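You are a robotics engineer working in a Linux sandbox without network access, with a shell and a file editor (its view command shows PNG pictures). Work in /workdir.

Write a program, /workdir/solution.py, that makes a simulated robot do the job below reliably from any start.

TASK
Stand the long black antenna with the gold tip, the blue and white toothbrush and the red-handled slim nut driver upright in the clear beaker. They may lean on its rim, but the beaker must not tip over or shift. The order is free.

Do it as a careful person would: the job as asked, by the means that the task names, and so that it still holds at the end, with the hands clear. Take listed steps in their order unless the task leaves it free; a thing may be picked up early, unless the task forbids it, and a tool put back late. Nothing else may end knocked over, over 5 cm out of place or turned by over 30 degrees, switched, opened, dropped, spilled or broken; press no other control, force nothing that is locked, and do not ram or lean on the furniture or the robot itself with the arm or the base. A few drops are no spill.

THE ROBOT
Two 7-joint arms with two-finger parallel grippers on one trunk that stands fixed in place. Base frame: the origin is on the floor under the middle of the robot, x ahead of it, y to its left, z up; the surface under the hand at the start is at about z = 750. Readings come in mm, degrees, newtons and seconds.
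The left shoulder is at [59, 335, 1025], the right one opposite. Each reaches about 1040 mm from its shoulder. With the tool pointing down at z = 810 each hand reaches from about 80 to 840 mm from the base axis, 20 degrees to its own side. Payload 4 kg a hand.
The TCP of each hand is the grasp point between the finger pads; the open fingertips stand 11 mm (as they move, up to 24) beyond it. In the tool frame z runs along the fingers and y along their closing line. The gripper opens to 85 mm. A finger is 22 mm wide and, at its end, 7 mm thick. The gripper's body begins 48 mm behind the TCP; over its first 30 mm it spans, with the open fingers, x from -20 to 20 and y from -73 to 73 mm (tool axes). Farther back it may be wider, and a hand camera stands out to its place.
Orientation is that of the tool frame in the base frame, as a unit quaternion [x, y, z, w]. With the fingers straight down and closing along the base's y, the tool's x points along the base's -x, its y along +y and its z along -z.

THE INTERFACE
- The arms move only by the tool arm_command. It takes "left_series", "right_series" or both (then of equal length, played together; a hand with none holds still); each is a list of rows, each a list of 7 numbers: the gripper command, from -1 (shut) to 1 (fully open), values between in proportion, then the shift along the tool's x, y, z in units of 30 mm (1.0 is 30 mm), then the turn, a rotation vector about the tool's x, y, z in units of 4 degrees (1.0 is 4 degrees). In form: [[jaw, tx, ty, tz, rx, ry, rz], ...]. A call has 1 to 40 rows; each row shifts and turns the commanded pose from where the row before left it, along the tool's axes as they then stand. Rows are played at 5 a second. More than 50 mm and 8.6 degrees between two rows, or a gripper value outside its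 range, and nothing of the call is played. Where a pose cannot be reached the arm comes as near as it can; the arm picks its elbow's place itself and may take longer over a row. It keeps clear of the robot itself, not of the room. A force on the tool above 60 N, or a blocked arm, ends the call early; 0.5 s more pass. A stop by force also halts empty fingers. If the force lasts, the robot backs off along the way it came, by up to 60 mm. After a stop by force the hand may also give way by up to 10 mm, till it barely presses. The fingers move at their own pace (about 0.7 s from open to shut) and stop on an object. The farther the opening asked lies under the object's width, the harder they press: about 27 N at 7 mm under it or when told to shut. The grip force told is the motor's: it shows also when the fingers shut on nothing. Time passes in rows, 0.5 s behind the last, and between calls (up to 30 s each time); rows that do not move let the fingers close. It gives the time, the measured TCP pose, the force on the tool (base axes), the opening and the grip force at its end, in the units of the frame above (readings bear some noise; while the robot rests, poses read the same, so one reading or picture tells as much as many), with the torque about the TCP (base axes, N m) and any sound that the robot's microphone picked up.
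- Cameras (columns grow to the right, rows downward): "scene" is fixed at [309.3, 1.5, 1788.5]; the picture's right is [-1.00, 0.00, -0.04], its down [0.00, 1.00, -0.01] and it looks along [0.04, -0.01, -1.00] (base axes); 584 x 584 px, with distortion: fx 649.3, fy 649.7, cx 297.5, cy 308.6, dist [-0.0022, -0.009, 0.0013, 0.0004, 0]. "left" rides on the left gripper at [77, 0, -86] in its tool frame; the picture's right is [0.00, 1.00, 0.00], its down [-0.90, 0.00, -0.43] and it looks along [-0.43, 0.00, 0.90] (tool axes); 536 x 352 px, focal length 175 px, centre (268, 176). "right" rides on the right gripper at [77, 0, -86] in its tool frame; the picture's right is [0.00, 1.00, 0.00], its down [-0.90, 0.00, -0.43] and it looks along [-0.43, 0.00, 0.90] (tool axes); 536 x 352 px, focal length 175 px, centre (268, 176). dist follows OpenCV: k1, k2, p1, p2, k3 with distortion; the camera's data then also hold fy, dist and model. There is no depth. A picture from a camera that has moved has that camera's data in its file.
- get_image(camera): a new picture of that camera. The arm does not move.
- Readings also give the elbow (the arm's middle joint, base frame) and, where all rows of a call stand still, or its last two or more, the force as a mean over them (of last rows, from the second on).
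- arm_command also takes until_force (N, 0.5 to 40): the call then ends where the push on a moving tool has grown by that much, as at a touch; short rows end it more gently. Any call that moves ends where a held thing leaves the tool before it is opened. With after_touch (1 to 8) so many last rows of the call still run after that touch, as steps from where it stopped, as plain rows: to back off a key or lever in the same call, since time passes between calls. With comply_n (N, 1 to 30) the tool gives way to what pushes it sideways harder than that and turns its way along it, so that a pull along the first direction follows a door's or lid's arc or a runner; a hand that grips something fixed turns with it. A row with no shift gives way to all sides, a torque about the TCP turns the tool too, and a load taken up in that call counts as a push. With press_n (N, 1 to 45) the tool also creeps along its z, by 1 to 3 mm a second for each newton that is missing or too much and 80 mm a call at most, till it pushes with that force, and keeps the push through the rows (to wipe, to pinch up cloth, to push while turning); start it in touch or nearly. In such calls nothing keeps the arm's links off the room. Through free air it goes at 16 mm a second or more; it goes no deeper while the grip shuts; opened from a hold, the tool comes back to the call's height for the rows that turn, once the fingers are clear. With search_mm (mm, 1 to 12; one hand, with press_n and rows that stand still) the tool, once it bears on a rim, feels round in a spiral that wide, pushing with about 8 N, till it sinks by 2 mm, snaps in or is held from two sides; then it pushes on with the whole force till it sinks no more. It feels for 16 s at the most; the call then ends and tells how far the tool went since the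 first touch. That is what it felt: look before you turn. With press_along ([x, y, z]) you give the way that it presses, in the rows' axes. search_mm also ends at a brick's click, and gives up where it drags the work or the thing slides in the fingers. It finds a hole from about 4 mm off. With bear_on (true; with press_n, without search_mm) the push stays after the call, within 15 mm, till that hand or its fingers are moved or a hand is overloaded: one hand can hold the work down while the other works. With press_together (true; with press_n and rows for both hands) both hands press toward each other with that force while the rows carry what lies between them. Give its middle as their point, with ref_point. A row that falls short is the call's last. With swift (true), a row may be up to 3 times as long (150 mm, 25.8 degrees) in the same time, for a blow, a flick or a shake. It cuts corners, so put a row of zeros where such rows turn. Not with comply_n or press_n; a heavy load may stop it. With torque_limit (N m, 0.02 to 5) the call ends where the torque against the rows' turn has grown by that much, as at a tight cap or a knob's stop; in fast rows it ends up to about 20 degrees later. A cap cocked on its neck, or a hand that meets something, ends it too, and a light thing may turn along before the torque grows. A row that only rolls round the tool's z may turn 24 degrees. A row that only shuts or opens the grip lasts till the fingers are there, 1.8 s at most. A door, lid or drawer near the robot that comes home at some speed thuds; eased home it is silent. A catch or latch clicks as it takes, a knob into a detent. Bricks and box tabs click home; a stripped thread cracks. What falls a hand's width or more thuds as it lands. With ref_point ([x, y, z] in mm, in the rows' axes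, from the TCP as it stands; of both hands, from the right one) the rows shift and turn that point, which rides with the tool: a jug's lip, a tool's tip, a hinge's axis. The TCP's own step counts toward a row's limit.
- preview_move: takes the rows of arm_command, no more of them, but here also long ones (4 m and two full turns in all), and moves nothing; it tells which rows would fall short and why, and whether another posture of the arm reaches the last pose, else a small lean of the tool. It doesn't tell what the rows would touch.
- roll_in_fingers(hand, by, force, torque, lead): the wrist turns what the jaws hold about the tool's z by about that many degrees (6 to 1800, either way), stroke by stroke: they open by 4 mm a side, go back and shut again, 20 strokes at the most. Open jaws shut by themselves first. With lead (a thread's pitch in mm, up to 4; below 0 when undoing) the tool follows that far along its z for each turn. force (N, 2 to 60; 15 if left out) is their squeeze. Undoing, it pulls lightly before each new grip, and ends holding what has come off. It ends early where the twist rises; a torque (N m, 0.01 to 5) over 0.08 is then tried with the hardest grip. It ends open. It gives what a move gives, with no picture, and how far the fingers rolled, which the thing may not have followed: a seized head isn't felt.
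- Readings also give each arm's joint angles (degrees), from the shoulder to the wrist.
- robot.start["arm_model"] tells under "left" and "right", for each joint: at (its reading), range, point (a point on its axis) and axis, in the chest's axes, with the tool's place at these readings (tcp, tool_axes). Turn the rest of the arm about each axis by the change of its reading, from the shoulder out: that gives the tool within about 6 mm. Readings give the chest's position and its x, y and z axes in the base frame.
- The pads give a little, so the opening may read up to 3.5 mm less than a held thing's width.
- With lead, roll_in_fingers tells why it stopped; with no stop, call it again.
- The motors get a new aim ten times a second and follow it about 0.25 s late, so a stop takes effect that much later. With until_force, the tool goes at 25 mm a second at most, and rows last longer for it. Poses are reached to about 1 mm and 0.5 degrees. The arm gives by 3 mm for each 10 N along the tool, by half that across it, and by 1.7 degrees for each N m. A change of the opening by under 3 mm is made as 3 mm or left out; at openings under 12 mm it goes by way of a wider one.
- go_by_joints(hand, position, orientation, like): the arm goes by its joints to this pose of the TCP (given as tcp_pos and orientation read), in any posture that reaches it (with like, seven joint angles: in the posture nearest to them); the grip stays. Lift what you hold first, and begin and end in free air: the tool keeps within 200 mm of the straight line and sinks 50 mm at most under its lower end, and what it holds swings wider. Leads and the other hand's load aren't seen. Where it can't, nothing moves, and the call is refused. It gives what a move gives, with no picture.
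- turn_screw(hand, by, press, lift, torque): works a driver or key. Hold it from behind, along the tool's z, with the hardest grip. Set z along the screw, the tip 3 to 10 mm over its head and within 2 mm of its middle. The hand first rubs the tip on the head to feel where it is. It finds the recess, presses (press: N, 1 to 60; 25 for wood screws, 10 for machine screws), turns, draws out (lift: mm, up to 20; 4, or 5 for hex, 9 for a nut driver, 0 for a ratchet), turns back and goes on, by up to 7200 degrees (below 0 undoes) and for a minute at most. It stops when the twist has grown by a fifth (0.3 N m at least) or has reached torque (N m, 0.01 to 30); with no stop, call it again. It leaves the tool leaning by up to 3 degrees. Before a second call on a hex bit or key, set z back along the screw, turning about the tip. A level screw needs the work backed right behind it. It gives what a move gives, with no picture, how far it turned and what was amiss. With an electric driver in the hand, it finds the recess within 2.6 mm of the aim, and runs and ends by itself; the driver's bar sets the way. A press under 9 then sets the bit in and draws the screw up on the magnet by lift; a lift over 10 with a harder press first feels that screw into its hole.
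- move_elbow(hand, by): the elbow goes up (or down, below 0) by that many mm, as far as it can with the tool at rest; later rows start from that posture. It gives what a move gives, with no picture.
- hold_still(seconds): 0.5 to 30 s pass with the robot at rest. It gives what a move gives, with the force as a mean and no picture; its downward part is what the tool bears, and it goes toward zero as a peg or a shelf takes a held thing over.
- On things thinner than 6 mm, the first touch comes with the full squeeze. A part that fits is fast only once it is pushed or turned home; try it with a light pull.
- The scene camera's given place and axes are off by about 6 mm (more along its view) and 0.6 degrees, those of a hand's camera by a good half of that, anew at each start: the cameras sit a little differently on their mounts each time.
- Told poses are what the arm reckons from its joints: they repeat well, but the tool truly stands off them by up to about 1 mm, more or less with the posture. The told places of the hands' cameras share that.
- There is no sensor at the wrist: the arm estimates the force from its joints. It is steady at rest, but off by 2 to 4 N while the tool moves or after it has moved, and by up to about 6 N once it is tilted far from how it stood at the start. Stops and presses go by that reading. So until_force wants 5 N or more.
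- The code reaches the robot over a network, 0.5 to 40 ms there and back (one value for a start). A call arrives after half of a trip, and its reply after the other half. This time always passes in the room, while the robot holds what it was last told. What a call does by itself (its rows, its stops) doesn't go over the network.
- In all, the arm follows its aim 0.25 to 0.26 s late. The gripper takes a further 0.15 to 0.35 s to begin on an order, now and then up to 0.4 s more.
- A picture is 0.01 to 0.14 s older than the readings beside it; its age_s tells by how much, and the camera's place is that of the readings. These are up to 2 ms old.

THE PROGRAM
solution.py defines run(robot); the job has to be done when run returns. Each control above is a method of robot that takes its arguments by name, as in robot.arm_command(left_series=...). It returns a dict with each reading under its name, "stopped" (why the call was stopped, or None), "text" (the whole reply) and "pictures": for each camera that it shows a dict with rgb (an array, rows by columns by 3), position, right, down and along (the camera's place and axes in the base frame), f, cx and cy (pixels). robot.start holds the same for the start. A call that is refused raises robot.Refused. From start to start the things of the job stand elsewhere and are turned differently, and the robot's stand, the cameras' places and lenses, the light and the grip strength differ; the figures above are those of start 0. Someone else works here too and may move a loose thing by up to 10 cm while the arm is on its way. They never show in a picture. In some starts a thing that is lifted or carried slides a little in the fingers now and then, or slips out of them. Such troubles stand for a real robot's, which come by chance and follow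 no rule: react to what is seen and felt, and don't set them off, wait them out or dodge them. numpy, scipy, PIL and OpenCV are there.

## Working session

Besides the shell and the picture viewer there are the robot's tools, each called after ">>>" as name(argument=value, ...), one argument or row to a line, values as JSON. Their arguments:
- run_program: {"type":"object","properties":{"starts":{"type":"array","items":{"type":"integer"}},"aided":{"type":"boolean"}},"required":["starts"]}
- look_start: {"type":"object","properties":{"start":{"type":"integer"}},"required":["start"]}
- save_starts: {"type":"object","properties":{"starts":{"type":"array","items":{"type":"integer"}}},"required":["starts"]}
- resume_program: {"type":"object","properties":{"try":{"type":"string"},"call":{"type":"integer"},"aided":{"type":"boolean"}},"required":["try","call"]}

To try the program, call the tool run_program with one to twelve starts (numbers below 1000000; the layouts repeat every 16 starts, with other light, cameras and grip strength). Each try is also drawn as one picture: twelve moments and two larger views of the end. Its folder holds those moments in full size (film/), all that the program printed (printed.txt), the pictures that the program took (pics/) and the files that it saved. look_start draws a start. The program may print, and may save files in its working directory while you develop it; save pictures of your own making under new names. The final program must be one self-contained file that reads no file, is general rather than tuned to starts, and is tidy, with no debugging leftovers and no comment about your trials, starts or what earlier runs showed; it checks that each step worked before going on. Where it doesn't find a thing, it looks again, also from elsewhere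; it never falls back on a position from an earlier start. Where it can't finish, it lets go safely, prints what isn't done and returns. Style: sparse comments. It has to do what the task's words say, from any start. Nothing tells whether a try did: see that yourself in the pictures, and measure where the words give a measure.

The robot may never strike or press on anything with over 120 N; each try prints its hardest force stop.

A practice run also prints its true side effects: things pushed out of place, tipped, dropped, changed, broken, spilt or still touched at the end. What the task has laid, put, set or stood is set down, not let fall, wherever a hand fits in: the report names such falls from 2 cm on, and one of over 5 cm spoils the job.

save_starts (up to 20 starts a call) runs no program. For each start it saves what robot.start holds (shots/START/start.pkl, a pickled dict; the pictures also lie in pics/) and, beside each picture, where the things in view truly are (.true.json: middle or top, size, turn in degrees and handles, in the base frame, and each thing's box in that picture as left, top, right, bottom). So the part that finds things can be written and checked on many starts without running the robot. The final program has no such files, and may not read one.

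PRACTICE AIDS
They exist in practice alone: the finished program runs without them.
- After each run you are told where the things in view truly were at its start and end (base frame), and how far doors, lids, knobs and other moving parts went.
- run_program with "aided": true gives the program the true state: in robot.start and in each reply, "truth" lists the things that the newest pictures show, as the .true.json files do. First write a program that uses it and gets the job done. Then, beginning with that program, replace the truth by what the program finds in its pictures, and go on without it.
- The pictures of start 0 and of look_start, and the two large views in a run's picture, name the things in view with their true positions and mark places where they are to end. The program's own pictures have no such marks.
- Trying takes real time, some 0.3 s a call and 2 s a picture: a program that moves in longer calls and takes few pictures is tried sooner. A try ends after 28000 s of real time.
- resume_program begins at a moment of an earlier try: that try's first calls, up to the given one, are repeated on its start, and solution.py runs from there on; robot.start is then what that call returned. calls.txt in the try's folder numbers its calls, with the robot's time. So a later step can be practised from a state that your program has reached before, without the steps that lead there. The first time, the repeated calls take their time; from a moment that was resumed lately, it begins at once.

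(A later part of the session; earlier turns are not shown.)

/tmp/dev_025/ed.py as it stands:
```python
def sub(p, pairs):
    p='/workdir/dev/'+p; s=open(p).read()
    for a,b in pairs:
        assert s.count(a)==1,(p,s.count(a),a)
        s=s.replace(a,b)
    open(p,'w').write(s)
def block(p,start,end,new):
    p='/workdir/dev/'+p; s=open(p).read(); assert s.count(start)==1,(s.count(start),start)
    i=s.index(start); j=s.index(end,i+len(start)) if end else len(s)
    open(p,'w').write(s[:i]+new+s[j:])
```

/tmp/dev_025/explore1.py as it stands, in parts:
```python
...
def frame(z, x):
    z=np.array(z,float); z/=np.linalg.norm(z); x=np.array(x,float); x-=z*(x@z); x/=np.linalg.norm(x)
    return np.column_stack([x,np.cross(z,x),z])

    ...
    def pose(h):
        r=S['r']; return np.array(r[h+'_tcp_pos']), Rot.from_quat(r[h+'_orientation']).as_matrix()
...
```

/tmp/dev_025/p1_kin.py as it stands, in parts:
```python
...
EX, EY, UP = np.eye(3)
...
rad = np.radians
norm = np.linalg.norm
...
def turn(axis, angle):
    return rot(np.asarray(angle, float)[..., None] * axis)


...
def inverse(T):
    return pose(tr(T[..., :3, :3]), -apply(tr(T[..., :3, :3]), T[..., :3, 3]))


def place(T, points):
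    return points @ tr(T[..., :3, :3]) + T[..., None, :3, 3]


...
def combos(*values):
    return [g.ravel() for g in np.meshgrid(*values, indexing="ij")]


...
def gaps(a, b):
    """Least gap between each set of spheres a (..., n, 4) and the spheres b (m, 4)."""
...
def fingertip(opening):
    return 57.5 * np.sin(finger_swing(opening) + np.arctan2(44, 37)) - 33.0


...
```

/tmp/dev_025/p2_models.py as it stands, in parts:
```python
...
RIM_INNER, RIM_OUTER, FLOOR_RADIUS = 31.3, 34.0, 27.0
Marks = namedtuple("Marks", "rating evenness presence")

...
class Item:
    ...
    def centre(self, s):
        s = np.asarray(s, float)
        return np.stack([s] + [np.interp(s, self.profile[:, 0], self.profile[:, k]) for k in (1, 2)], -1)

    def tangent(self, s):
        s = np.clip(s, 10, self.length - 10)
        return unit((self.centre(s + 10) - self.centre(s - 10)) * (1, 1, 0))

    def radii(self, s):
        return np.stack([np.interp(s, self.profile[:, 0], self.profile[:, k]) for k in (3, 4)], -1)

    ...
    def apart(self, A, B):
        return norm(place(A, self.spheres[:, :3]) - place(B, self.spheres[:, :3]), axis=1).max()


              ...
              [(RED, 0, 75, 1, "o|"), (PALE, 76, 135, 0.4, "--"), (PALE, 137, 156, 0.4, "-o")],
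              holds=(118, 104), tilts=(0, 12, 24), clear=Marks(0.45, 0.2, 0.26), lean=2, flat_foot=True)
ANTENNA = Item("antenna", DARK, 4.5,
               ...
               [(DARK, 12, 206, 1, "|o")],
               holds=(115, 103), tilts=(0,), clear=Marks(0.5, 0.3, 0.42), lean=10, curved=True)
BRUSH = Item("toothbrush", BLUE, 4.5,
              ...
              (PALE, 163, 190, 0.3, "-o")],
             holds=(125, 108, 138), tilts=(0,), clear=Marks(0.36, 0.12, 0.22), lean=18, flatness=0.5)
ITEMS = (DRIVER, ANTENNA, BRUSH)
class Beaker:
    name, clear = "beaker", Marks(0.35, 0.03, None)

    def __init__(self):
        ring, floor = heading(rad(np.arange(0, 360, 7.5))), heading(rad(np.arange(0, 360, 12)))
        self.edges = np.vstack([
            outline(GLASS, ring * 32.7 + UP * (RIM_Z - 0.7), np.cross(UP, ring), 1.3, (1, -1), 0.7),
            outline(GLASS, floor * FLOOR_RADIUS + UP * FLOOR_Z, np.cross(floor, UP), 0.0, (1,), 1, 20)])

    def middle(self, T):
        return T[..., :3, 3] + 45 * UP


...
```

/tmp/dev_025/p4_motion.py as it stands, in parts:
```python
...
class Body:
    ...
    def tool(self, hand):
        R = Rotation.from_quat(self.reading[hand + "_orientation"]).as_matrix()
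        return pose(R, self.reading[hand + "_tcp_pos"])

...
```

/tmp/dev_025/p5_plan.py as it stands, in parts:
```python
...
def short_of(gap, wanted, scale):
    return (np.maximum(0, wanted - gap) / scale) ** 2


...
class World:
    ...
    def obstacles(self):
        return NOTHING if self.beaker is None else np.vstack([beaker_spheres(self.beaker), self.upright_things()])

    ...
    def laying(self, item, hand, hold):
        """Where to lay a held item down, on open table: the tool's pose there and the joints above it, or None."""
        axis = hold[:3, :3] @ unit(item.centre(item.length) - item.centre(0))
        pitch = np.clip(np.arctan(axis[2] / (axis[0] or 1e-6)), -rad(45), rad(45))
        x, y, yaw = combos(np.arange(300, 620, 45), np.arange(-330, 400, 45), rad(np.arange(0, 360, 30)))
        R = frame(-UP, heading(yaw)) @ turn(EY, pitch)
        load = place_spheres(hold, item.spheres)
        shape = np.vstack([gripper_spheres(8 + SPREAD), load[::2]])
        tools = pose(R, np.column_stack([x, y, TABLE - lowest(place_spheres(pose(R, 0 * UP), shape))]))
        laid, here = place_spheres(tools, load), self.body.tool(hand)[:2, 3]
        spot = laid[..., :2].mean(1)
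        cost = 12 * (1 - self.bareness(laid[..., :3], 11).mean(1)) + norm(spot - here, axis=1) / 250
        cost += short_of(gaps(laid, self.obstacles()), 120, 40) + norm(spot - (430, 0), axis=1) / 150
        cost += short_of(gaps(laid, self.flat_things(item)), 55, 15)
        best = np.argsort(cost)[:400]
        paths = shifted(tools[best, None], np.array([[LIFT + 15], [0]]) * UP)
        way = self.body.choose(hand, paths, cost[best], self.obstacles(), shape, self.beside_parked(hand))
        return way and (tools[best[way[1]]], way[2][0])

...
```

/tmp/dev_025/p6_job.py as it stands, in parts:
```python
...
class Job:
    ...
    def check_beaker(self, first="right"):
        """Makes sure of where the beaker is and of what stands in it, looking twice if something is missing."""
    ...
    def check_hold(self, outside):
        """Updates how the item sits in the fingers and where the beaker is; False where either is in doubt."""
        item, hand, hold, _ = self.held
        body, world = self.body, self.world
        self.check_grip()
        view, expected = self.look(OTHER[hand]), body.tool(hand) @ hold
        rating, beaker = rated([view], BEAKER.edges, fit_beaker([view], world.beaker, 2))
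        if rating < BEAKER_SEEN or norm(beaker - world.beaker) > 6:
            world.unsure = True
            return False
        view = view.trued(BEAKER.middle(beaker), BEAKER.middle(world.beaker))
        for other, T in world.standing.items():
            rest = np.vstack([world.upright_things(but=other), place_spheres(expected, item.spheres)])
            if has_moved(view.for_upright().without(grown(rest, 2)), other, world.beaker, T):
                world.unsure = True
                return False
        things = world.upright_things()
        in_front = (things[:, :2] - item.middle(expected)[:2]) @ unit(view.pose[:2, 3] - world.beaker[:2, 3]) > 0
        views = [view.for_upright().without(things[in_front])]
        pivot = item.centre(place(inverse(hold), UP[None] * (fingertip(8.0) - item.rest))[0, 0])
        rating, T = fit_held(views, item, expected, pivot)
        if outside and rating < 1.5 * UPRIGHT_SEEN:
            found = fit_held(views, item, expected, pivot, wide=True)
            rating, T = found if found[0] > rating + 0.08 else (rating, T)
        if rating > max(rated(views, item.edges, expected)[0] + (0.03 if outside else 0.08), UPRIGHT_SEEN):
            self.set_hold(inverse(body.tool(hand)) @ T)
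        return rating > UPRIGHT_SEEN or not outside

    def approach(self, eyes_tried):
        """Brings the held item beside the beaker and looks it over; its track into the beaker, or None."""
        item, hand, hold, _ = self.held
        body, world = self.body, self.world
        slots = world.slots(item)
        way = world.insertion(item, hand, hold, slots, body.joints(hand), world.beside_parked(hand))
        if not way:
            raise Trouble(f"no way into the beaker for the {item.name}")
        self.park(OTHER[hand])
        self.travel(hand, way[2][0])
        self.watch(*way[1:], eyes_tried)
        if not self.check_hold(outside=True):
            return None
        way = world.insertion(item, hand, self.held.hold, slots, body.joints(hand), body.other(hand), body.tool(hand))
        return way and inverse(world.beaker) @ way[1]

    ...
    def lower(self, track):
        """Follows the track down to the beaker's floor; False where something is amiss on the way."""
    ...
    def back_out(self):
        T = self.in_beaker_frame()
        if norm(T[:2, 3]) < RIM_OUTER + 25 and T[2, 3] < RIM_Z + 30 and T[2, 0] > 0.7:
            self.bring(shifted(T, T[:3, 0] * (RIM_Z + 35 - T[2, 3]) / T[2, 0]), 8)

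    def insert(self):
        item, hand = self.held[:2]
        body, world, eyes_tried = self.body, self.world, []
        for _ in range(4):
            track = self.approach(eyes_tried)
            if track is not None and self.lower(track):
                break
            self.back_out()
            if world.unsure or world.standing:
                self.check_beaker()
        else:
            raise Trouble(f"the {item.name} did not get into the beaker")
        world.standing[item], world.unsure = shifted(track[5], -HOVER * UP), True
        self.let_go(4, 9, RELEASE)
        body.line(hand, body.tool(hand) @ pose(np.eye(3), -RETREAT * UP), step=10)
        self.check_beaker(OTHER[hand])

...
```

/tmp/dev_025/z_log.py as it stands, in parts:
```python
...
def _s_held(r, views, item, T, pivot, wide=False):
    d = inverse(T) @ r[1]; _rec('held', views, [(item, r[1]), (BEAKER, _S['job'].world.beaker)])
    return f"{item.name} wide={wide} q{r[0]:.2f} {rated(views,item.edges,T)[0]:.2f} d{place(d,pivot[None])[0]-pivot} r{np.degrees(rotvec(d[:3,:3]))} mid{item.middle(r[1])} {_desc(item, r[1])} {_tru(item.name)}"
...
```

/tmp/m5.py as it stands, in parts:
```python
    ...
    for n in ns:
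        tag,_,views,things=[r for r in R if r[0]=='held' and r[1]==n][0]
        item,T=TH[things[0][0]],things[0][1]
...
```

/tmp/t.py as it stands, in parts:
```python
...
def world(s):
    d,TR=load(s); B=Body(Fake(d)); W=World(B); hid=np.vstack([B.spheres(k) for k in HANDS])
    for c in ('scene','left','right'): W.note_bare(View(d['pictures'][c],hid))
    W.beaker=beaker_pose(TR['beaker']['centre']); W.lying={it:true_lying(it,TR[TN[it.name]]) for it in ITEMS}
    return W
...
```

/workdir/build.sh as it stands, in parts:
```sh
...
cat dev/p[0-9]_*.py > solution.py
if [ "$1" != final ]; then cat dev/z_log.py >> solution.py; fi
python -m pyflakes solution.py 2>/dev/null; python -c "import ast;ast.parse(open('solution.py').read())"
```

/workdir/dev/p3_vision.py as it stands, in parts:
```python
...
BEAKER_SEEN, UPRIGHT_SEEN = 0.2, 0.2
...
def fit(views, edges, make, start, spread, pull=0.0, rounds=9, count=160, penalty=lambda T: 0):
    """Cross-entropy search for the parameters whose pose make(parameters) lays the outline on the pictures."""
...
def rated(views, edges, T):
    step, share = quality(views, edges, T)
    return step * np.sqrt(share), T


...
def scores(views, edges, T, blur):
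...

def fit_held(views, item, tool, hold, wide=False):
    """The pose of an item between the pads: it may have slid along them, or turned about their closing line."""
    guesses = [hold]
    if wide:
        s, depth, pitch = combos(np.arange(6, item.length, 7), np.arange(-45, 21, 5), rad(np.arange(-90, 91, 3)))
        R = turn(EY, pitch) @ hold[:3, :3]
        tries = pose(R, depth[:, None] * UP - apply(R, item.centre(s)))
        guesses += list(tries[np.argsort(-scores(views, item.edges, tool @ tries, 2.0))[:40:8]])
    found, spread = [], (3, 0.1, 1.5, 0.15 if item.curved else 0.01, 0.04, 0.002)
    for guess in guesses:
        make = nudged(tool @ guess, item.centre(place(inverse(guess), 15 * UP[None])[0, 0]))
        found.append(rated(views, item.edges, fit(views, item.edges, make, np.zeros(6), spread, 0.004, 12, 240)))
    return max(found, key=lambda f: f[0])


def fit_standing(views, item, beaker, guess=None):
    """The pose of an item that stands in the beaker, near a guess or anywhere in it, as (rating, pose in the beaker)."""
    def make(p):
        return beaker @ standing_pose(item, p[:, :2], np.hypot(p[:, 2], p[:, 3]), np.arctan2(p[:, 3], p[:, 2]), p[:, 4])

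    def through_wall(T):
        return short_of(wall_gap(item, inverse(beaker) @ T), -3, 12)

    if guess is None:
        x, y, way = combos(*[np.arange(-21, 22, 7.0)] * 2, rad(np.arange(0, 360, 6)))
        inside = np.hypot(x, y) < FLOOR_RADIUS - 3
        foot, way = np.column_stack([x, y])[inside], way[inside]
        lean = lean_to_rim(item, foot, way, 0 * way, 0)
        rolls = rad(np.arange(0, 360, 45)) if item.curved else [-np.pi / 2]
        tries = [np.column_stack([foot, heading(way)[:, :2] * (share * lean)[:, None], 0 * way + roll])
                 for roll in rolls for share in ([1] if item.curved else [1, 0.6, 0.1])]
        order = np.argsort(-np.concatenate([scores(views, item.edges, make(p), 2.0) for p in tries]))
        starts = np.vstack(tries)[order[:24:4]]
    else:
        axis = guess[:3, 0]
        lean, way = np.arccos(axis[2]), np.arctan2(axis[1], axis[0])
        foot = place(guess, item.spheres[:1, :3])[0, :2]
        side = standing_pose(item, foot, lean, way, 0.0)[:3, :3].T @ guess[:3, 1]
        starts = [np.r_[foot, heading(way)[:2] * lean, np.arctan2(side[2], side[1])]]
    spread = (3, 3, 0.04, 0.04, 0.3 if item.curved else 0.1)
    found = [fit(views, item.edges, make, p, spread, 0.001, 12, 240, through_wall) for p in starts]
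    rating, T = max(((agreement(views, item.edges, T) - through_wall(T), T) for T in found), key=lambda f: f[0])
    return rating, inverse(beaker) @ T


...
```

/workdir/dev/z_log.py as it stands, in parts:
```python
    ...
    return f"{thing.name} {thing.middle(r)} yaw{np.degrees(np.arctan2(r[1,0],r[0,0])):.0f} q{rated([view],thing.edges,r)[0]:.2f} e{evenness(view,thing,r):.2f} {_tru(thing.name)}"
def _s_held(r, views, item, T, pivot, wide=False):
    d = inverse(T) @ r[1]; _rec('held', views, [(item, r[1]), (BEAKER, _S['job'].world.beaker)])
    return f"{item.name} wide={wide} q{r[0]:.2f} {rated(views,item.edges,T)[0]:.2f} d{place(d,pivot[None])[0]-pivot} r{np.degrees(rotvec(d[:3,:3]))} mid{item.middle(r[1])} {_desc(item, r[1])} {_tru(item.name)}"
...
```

View /workdir/pics/a.png

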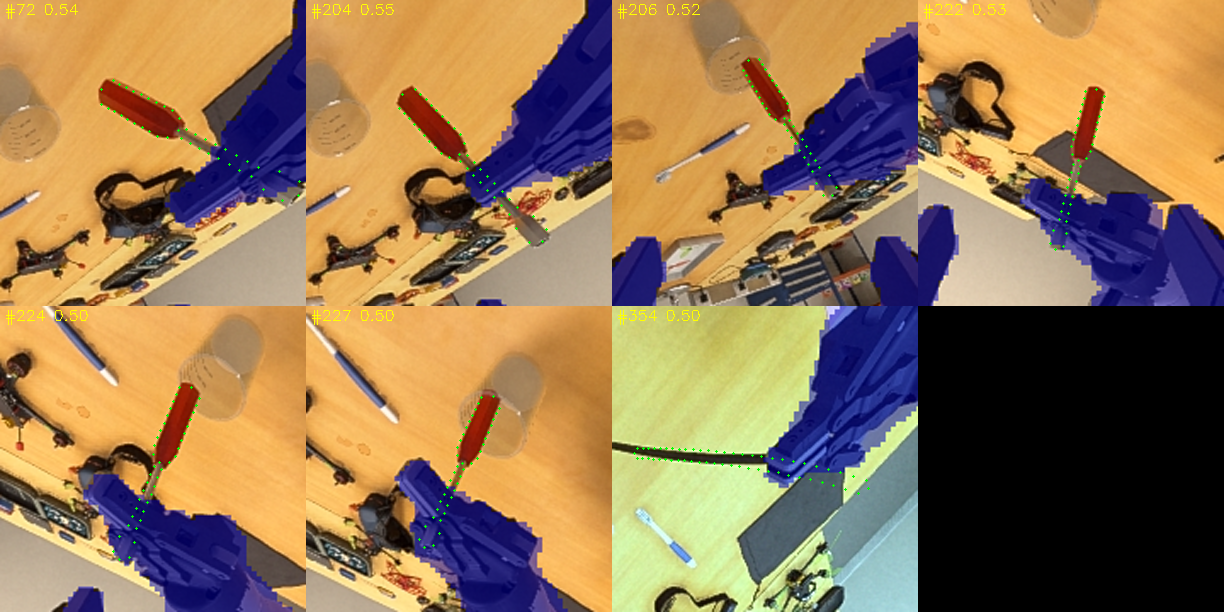

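```bash
cd /workdir && sed -n 1,128p dev/p1_kin.py
```

```text
"""Stands a nut driver, a toothbrush and an antenna in a clear beaker. Units: mm, radians, base frame."""
import copy
from collections import namedtuple

import cv2
import numpy as np
from scipy.sparse.csgraph import dijkstra
from scipy.spatial.transform import Rotation

TABLE = 750.0
EX, EY, UP = np.eye(3)
HANDS = ("left", "right")
OTHER = {"left": "right", "right": "left"}
NOTHING = np.zeros((0, 4))
rad = np.radians
norm = np.linalg.norm


# ---------------------------------------------------------------- geometry

def unit(v):
    v = np.asarray(v, float)
    return v / np.maximum(norm(v, axis=-1, keepdims=True), 1e-9)


def dot(a, b):
    return np.sum(a * b, axis=-1)


def rot(vec):
    vec = np.asarray(vec, float)
    return Rotation.from_rotvec(vec.reshape(-1, 3)).as_matrix().reshape(vec.shape + (3,))


def turn(axis, angle):
    return rot(np.asarray(angle, float)[..., None] * axis)


def rotvec(R):
    return Rotation.from_matrix(R.reshape(-1, 3, 3)).as_rotvec().reshape(R.shape[:-1])


def tr(R):
    return np.swapaxes(R, -1, -2)


def apply(R, v):
    return (R @ np.asarray(v, float)[..., None])[..., 0]


def heading(angle):
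    angle = np.asarray(angle, float)
    return np.stack([np.cos(angle), np.sin(angle), 0 * angle], -1)


def pose(R, p):
    p = np.asarray(p, float)
    T = np.zeros(np.broadcast_shapes(R.shape[:-2], p.shape[:-1]) + (4, 4))
    T[..., :3, :3], T[..., :3, 3], T[..., 3, 3] = R, p, 1
    return T


def inverse(T):
    return pose(tr(T[..., :3, :3]), -apply(tr(T[..., :3, :3]), T[..., :3, 3]))


def place(T, points):
    return points @ tr(T[..., :3, :3]) + T[..., None, :3, 3]


def shifted(T, by):
    return pose(T[..., :3, :3], T[..., :3, 3] + by)


def between(A, B, t):
    t = np.asarray(t, float)[..., None]
    R = A[:3, :3] @ rot(t * rotvec(A[:3, :3].T @ B[:3, :3]))
    return pose(R, A[:3, 3] + t * (B[:3, 3] - A[:3, 3]))


def frame(z, x):
    z = unit(z)
    x = unit(x - z * dot(x, z)[..., None])
    x, z = np.broadcast_arrays(x, z)
    return np.stack([x, np.cross(z, x), z], -1)


def combos(*values):
    return [g.ravel() for g in np.meshgrid(*values, indexing="ij")]


def wrap(angle):
    return (angle + np.pi) % (2 * np.pi) - np.pi


def gaps(a, b):
    """Least gap between each set of spheres a (..., n, 4) and the spheres b (m, 4)."""
    if not len(b):
        return np.full(a.shape[:-2], 1e3)
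    flat = a.reshape((-1,) + a.shape[-2:])
    out = np.empty(len(flat))
    for i in range(0, len(flat), 256):
        c = flat[i:i + 256, :, :3]
        d2 = dot(c, c)[..., None] + dot(b[:, :3], b[:, :3]) - 2 * c @ b[:, :3].T
        out[i:i + 256] = ((np.sqrt(np.maximum(d2, 0)) - b[:, 3]).min(-1) - flat[i:i + 256, :, 3]).min(-1)
    return out.reshape(a.shape[:-2])


def lowest(spheres):
    return (spheres[..., 2] - spheres[..., 3]).min(-1)


def in_line(rays, centres, radii):
    """Which of the unit rays (..., n, 3) pass through one of the spheres, whose centres are given from the eye."""
    edge = np.sqrt(np.maximum(1 - (radii / norm(centres, axis=-1)) ** 2, 0))
    return (rays @ tr(unit(centres)) > edge[..., None, :]).any(-1)


def place_spheres(T, spheres):
    centres = place(T, spheres[:, :3])
    return np.concatenate([centres, np.broadcast_to(spheres[:, 3:], centres.shape[:-1] + (1,))], -1)


# ---------------------------------------------------------------- the robot's shape and joints

def finger_swing(opening):
    return np.arccos((opening / 2 - 5.7) / 57.5) - np.arctan2(44, 37)
```

```bash
cd /workdir && python - <<'E'
exec(open('dev/ed.py').read())
block('p3_vision.py','def fit_held(','def fit_standing(','''def fit_held(views, item, tool, hold, wide=False):
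    """An item between the pads as (rating, pose): it may have slid, turned about their closing line or rolled."""
    def make(p):
        s, x, depth, pitch, roll = p.T
        pads = pose(turn(EY, pitch) @ turn(EX, roll), np.column_stack([x, 0 * x, depth]))
        return tool @ pads @ inverse(item.section(s))

    places = np.arange(4, item.length, 1.0)
    gripped = places[np.argmin(norm(place(hold, item.centre(places)), axis=1))]
    P = hold @ item.section(gripped)
    pitch, roll = np.arctan2(-P[2, 0], P[0, 0]), np.arctan2(-P[1, 2], P[1, 1])
    starts = [(gripped, P[0, 3], P[2, 3], pitch, roll)]
    if wide:
        tries = np.column_stack(combos(places[::8], [0], np.arange(-46, 21, 6), pitch + rad(np.arange(-92, 93, 4)),
                                       roll + rad(np.arange(0, 360, 60 if item.curved else 360))))
        starts += list(tries[np.argsort(-scores(views, item.edges[::2], make(tries), 2.0))[:48:6]])
    spread = (3, 0.5, 2, 0.04, 0.2 if item.curved else 0.01)
    return max((rated(views, item.edges, fit(views, item.edges, make, p, spread, 0.003, 12, 240)) for p in starts),
               key=lambda f: f[0])


''')
sub('p2_models.py',[
('''    def radii(self, s):''','''    def section(self, s):
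        return pose(frame(UP, self.tangent(s)), self.centre(s))

    def radii(self, s):'''),
('"rating evenness presence")','"rating evenness presence held")'),
('Marks(0.45, 0.2, 0.26)','Marks(0.45, 0.2, 0.26, 0.25)'),
('Marks(0.5, 0.3, 0.42)','Marks(0.5, 0.3, 0.42, 0.36)'),
('Marks(0.36, 0.12, 0.22)','Marks(0.36, 0.12, 0.22, 0.2)'),
('Marks(0.35, 0.03, None)','Marks(0.35, 0.03, 0.2, None)')])
E
sed -i 's/for run,ns in ((.025_start321.,(72,97,112,204,206,222,224,227)),(.025_start317.,(354,))):/for run,ns in (("025_start321",(72,206,222,227)),("025_start317",(354,425)),("025_start324",(0,)),("025_start318",(0,))):/' /tmp/m5.py
python - <<'E'
s=open('/tmp/m5.py').read()
s=s.replace("tag,_,views,things=[r for r in R if r[0]=='held' and r[1]==n][0]","tag,_,views,things=[r for r in R if r[0]=='held' and (r[1]==n or (n==0 and r[3][0][0]==('antenna' if '324' in run else 'toothbrush')))][0]").replace("1.7,90","1.25,125")
open('/tmp/m5.py','w').write(s)
E
export OMP_NUM_THREADS=1; (python /tmp/m5.py a > /tmp/a.txt & python /tmp/m5.py b > /tmp/b.txt; wait); cat /tmp/a.txt /tmp/b.txt
```

```text
025_start321 72 narrow 0.14 wide 0.53 cross [110.18   0.   -32.27] pitch [ -0.   -19.42  -0.  ] foot [418.7   62.47 856.11] 0.5s
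025_start321 206 narrow 0.01 wide 0.53 cross [134.66  -0.01 -32.05] pitch [ 0.02 -3.99  0.  ] foot [415.09  -5.14 825.11] 0.6s
025_start321 222 narrow 0.38 wide 0.53 cross [112.75  -0.01 -15.04] pitch [  0.05 -10.3    0.  ] foot [439.97  50.15 858.96] 0.5s
025_start321 227 narrow 0.48 wide 0.50 cross [116.09  -0.    -7.01] pitch [ 0.02 -5.53  0.  ] foot [402.04 -29.28 801.63] 0.5s
025_start317 354 narrow 0.04 wide 0.80 cross [204.82  26.13  -1.86] pitch [64.27 -8.57 -2.9 ] foot [395.7   75.62 769.57] 1.5s
025_start317 425 narrow 0.49 wide 0.50 cross [115.84   3.2    5.18] pitch [ 2.53  0.37 -0.16] foot [383.2  -67.03 858.43] 1.5s
025_start324 0 narrow 0.35 wide 0.35 cross [188.41  22.87  -2.53] pitch [139.53  38.64  -3.17] foot [ 605.95 -251.36  802.65] 1.5s
025_start318 0 narrow 0.23 wide 0.23 cross [126.19   0.     4.33] pitch [ 0.02 -0.5   0.  ] foot [ 307.39 -151.29  856.33] 0.7s
316 nut 0.54/0.10  ant 0.66/0.19  too 0.47/0.07
317 nut 0.47/0.10  ant 0.04/0.74  too 0.42/0.14
318 nut 0.44/0.12  ant 0.64/0.18  too 0.23/0.07
319 nut 0.47/0.13  ant 0.66/0.30  too 0.29/0.07
320 ant 0.63/0.22  too 0.41/0.13  nut 0.45/0.09
321 nut 0.14/0.35  ant 0.67/0.33  too 0.26/0.15
322 nut 0.40/0.11  ant 0.73/0.28  too 0.40/0.13
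323 nut 0.58/0.17  ant 0.77/0.23  too 0.49/0.15
324 nut 0.44/0.12  ant 0.35/0.22  too 0.34/0.16
325 nut 0.44/0.12  ant 0.67/0.39  too 0.29/0.08
326 nut 0.42/0.10  ant 0.64/0.22  too 0.35/0.14
327 nut 0.60/0.11  ant 0.59/0.34  too 0.49/0.21
```

View /workdir/pics/a.png

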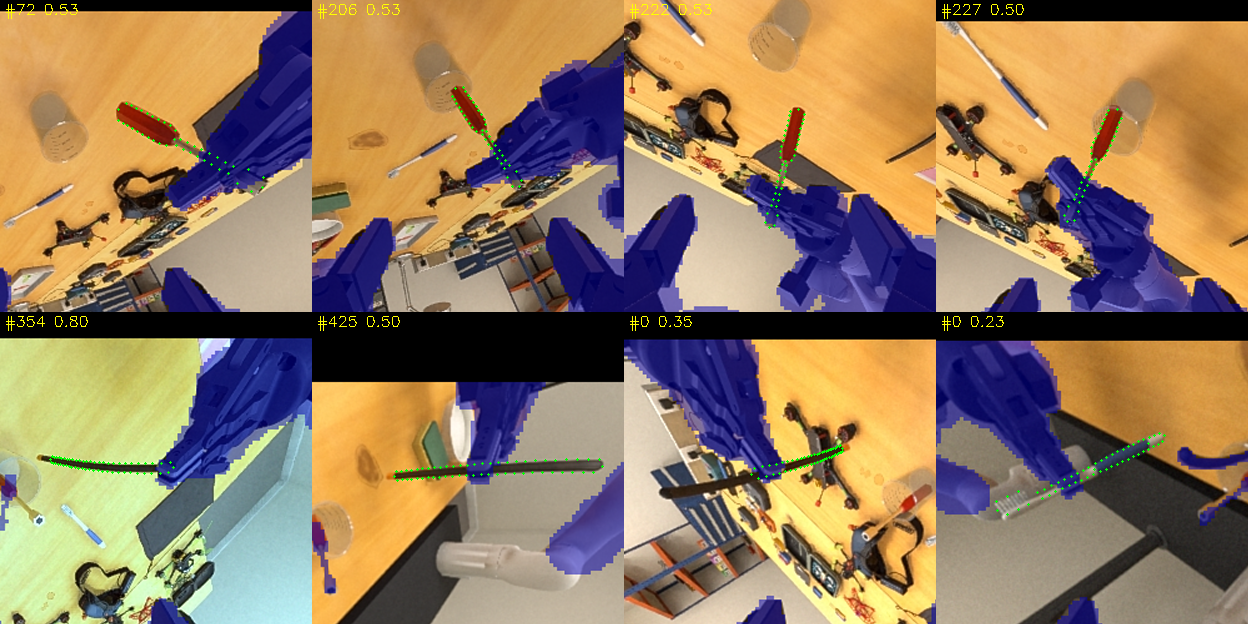

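```bash
cd /workdir && python - <<'E'
exec(open('dev/ed.py').read())
sub('p2_models.py',[
('Marks(0.45, 0.2, 0.26, 0.25)','Marks(0.45, 0.2, 0.26, 0.3)'),
('Marks(0.5, 0.3, 0.42, 0.36)','Marks(0.5, 0.3, 0.42, 0.45)'),
('Marks(0.36, 0.12, 0.22, 0.2)','Marks(0.36, 0.12, 0.22, 0.26)'),
('Marks(0.35, 0.03, 0.2, None)','Marks(0.35, 0.03, None, None)')])
sub('p3_vision.py',[
('''        tries = np.column_stack(combos(places[::8], [0], np.arange(-46, 21, 6), pitch + rad(np.arange(-92, 93, 4)),
                                       roll + rad(np.arange(0, 360, 60 if item.curved else 360))))
''','''        tries = np.column_stack(combos(places[places > min(gripped, item.best_hold) - 45][::6], [0],
                                       np.arange(-46, 21, 6), pitch + rad(np.arange(-92, 93, 4)),
                                       roll + rad(np.arange(0, 360, 45 if item.curved else 360))))
''')])
sub('p6_job.py',[
('''        pivot = item.centre(place(inverse(hold), UP[None] * (fingertip(8.0) - item.rest))[0, 0])
        rating, T = fit_held(views, item, expected, pivot)
        if outside and rating < 1.5 * UPRIGHT_SEEN:
            found = fit_held(views, item, expected, pivot, wide=True)
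            rating, T = found if found[0] > rating + 0.08 else (rating, T)
''','''        rating, T = fit_held(views, item, body.tool(hand), hold)
        if outside and (found := fit_held(views, item, body.tool(hand), hold, wide=True))[0] > rating + 0.12:
            if found[0] < item.clear.held:
                return False
            rating, T = found
'''),
('''        if not self.check_hold(outside=True):
            return None
''','''        if not self.check_hold(outside=True) or item.apart(self.held.hold, hold) > 30:
            return None
'''),
('''        for _ in range(4):
            track = self.approach(eyes_tried)
            if track is not None and self.lower(track):
                break
            self.back_out()
            if world.unsure or world.standing:
                self.check_beaker()
''','''        for _ in range(5):
            track = self.approach(eyes_tried)
            if track is not None and self.lower(track):
                break
            self.back_out()
            if world.unsure or (track is not None and world.standing):
                self.check_beaker()
''')])
sub('p5_plan.py',[('short_of(gaps(laid, self.obstacles()), 120, 40)','short_of(gaps(laid, self.obstacles()), 170, 50)')])
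sub('z_log.py',[('''def _s_held(r, views, item, T, pivot, wide=False):
    d = inverse(T) @ r[1];''','''def _s_held(r, views, item, tool, hold, wide=False):
    T = tool @ hold; pivot = item.centre(place(inverse(hold), 15 * UP[None])[0, 0])
    if wide and item.apart(T, r[1]) < 8: return None
    d = inverse(T) @ r[1];''')])
E
./build.sh; grep -h "fit_held" runs/02[25]_*/log.txt | grep "wide=False" | sed -E 's/.*fit_held ([a-z ]+) wide=False q([0-9.-]+) ([0-9.-]+) d\[([^]]*)\] r\[([^]]*)\].*/\1|\2|\3|\4|\5/' | awk -F'|' '{split($5,r," "); if (r[1]^2>100 || r[2]^2>25) print}' | head -30
```

```text
nut driver|0.54|0.23|-1.  -0.   1.6| 0.1 -5.8 -0. 
antenna|0.65|0.57|-4.  -0.   0.7|-10.4  -0.5   0. 
antenna|0.49|0.25|3.1 0.  1.1|29.   1.4  0. 
nut driver|0.57|0.10|-1.8  0.   1.5| 0.  -5.7  0. 
```

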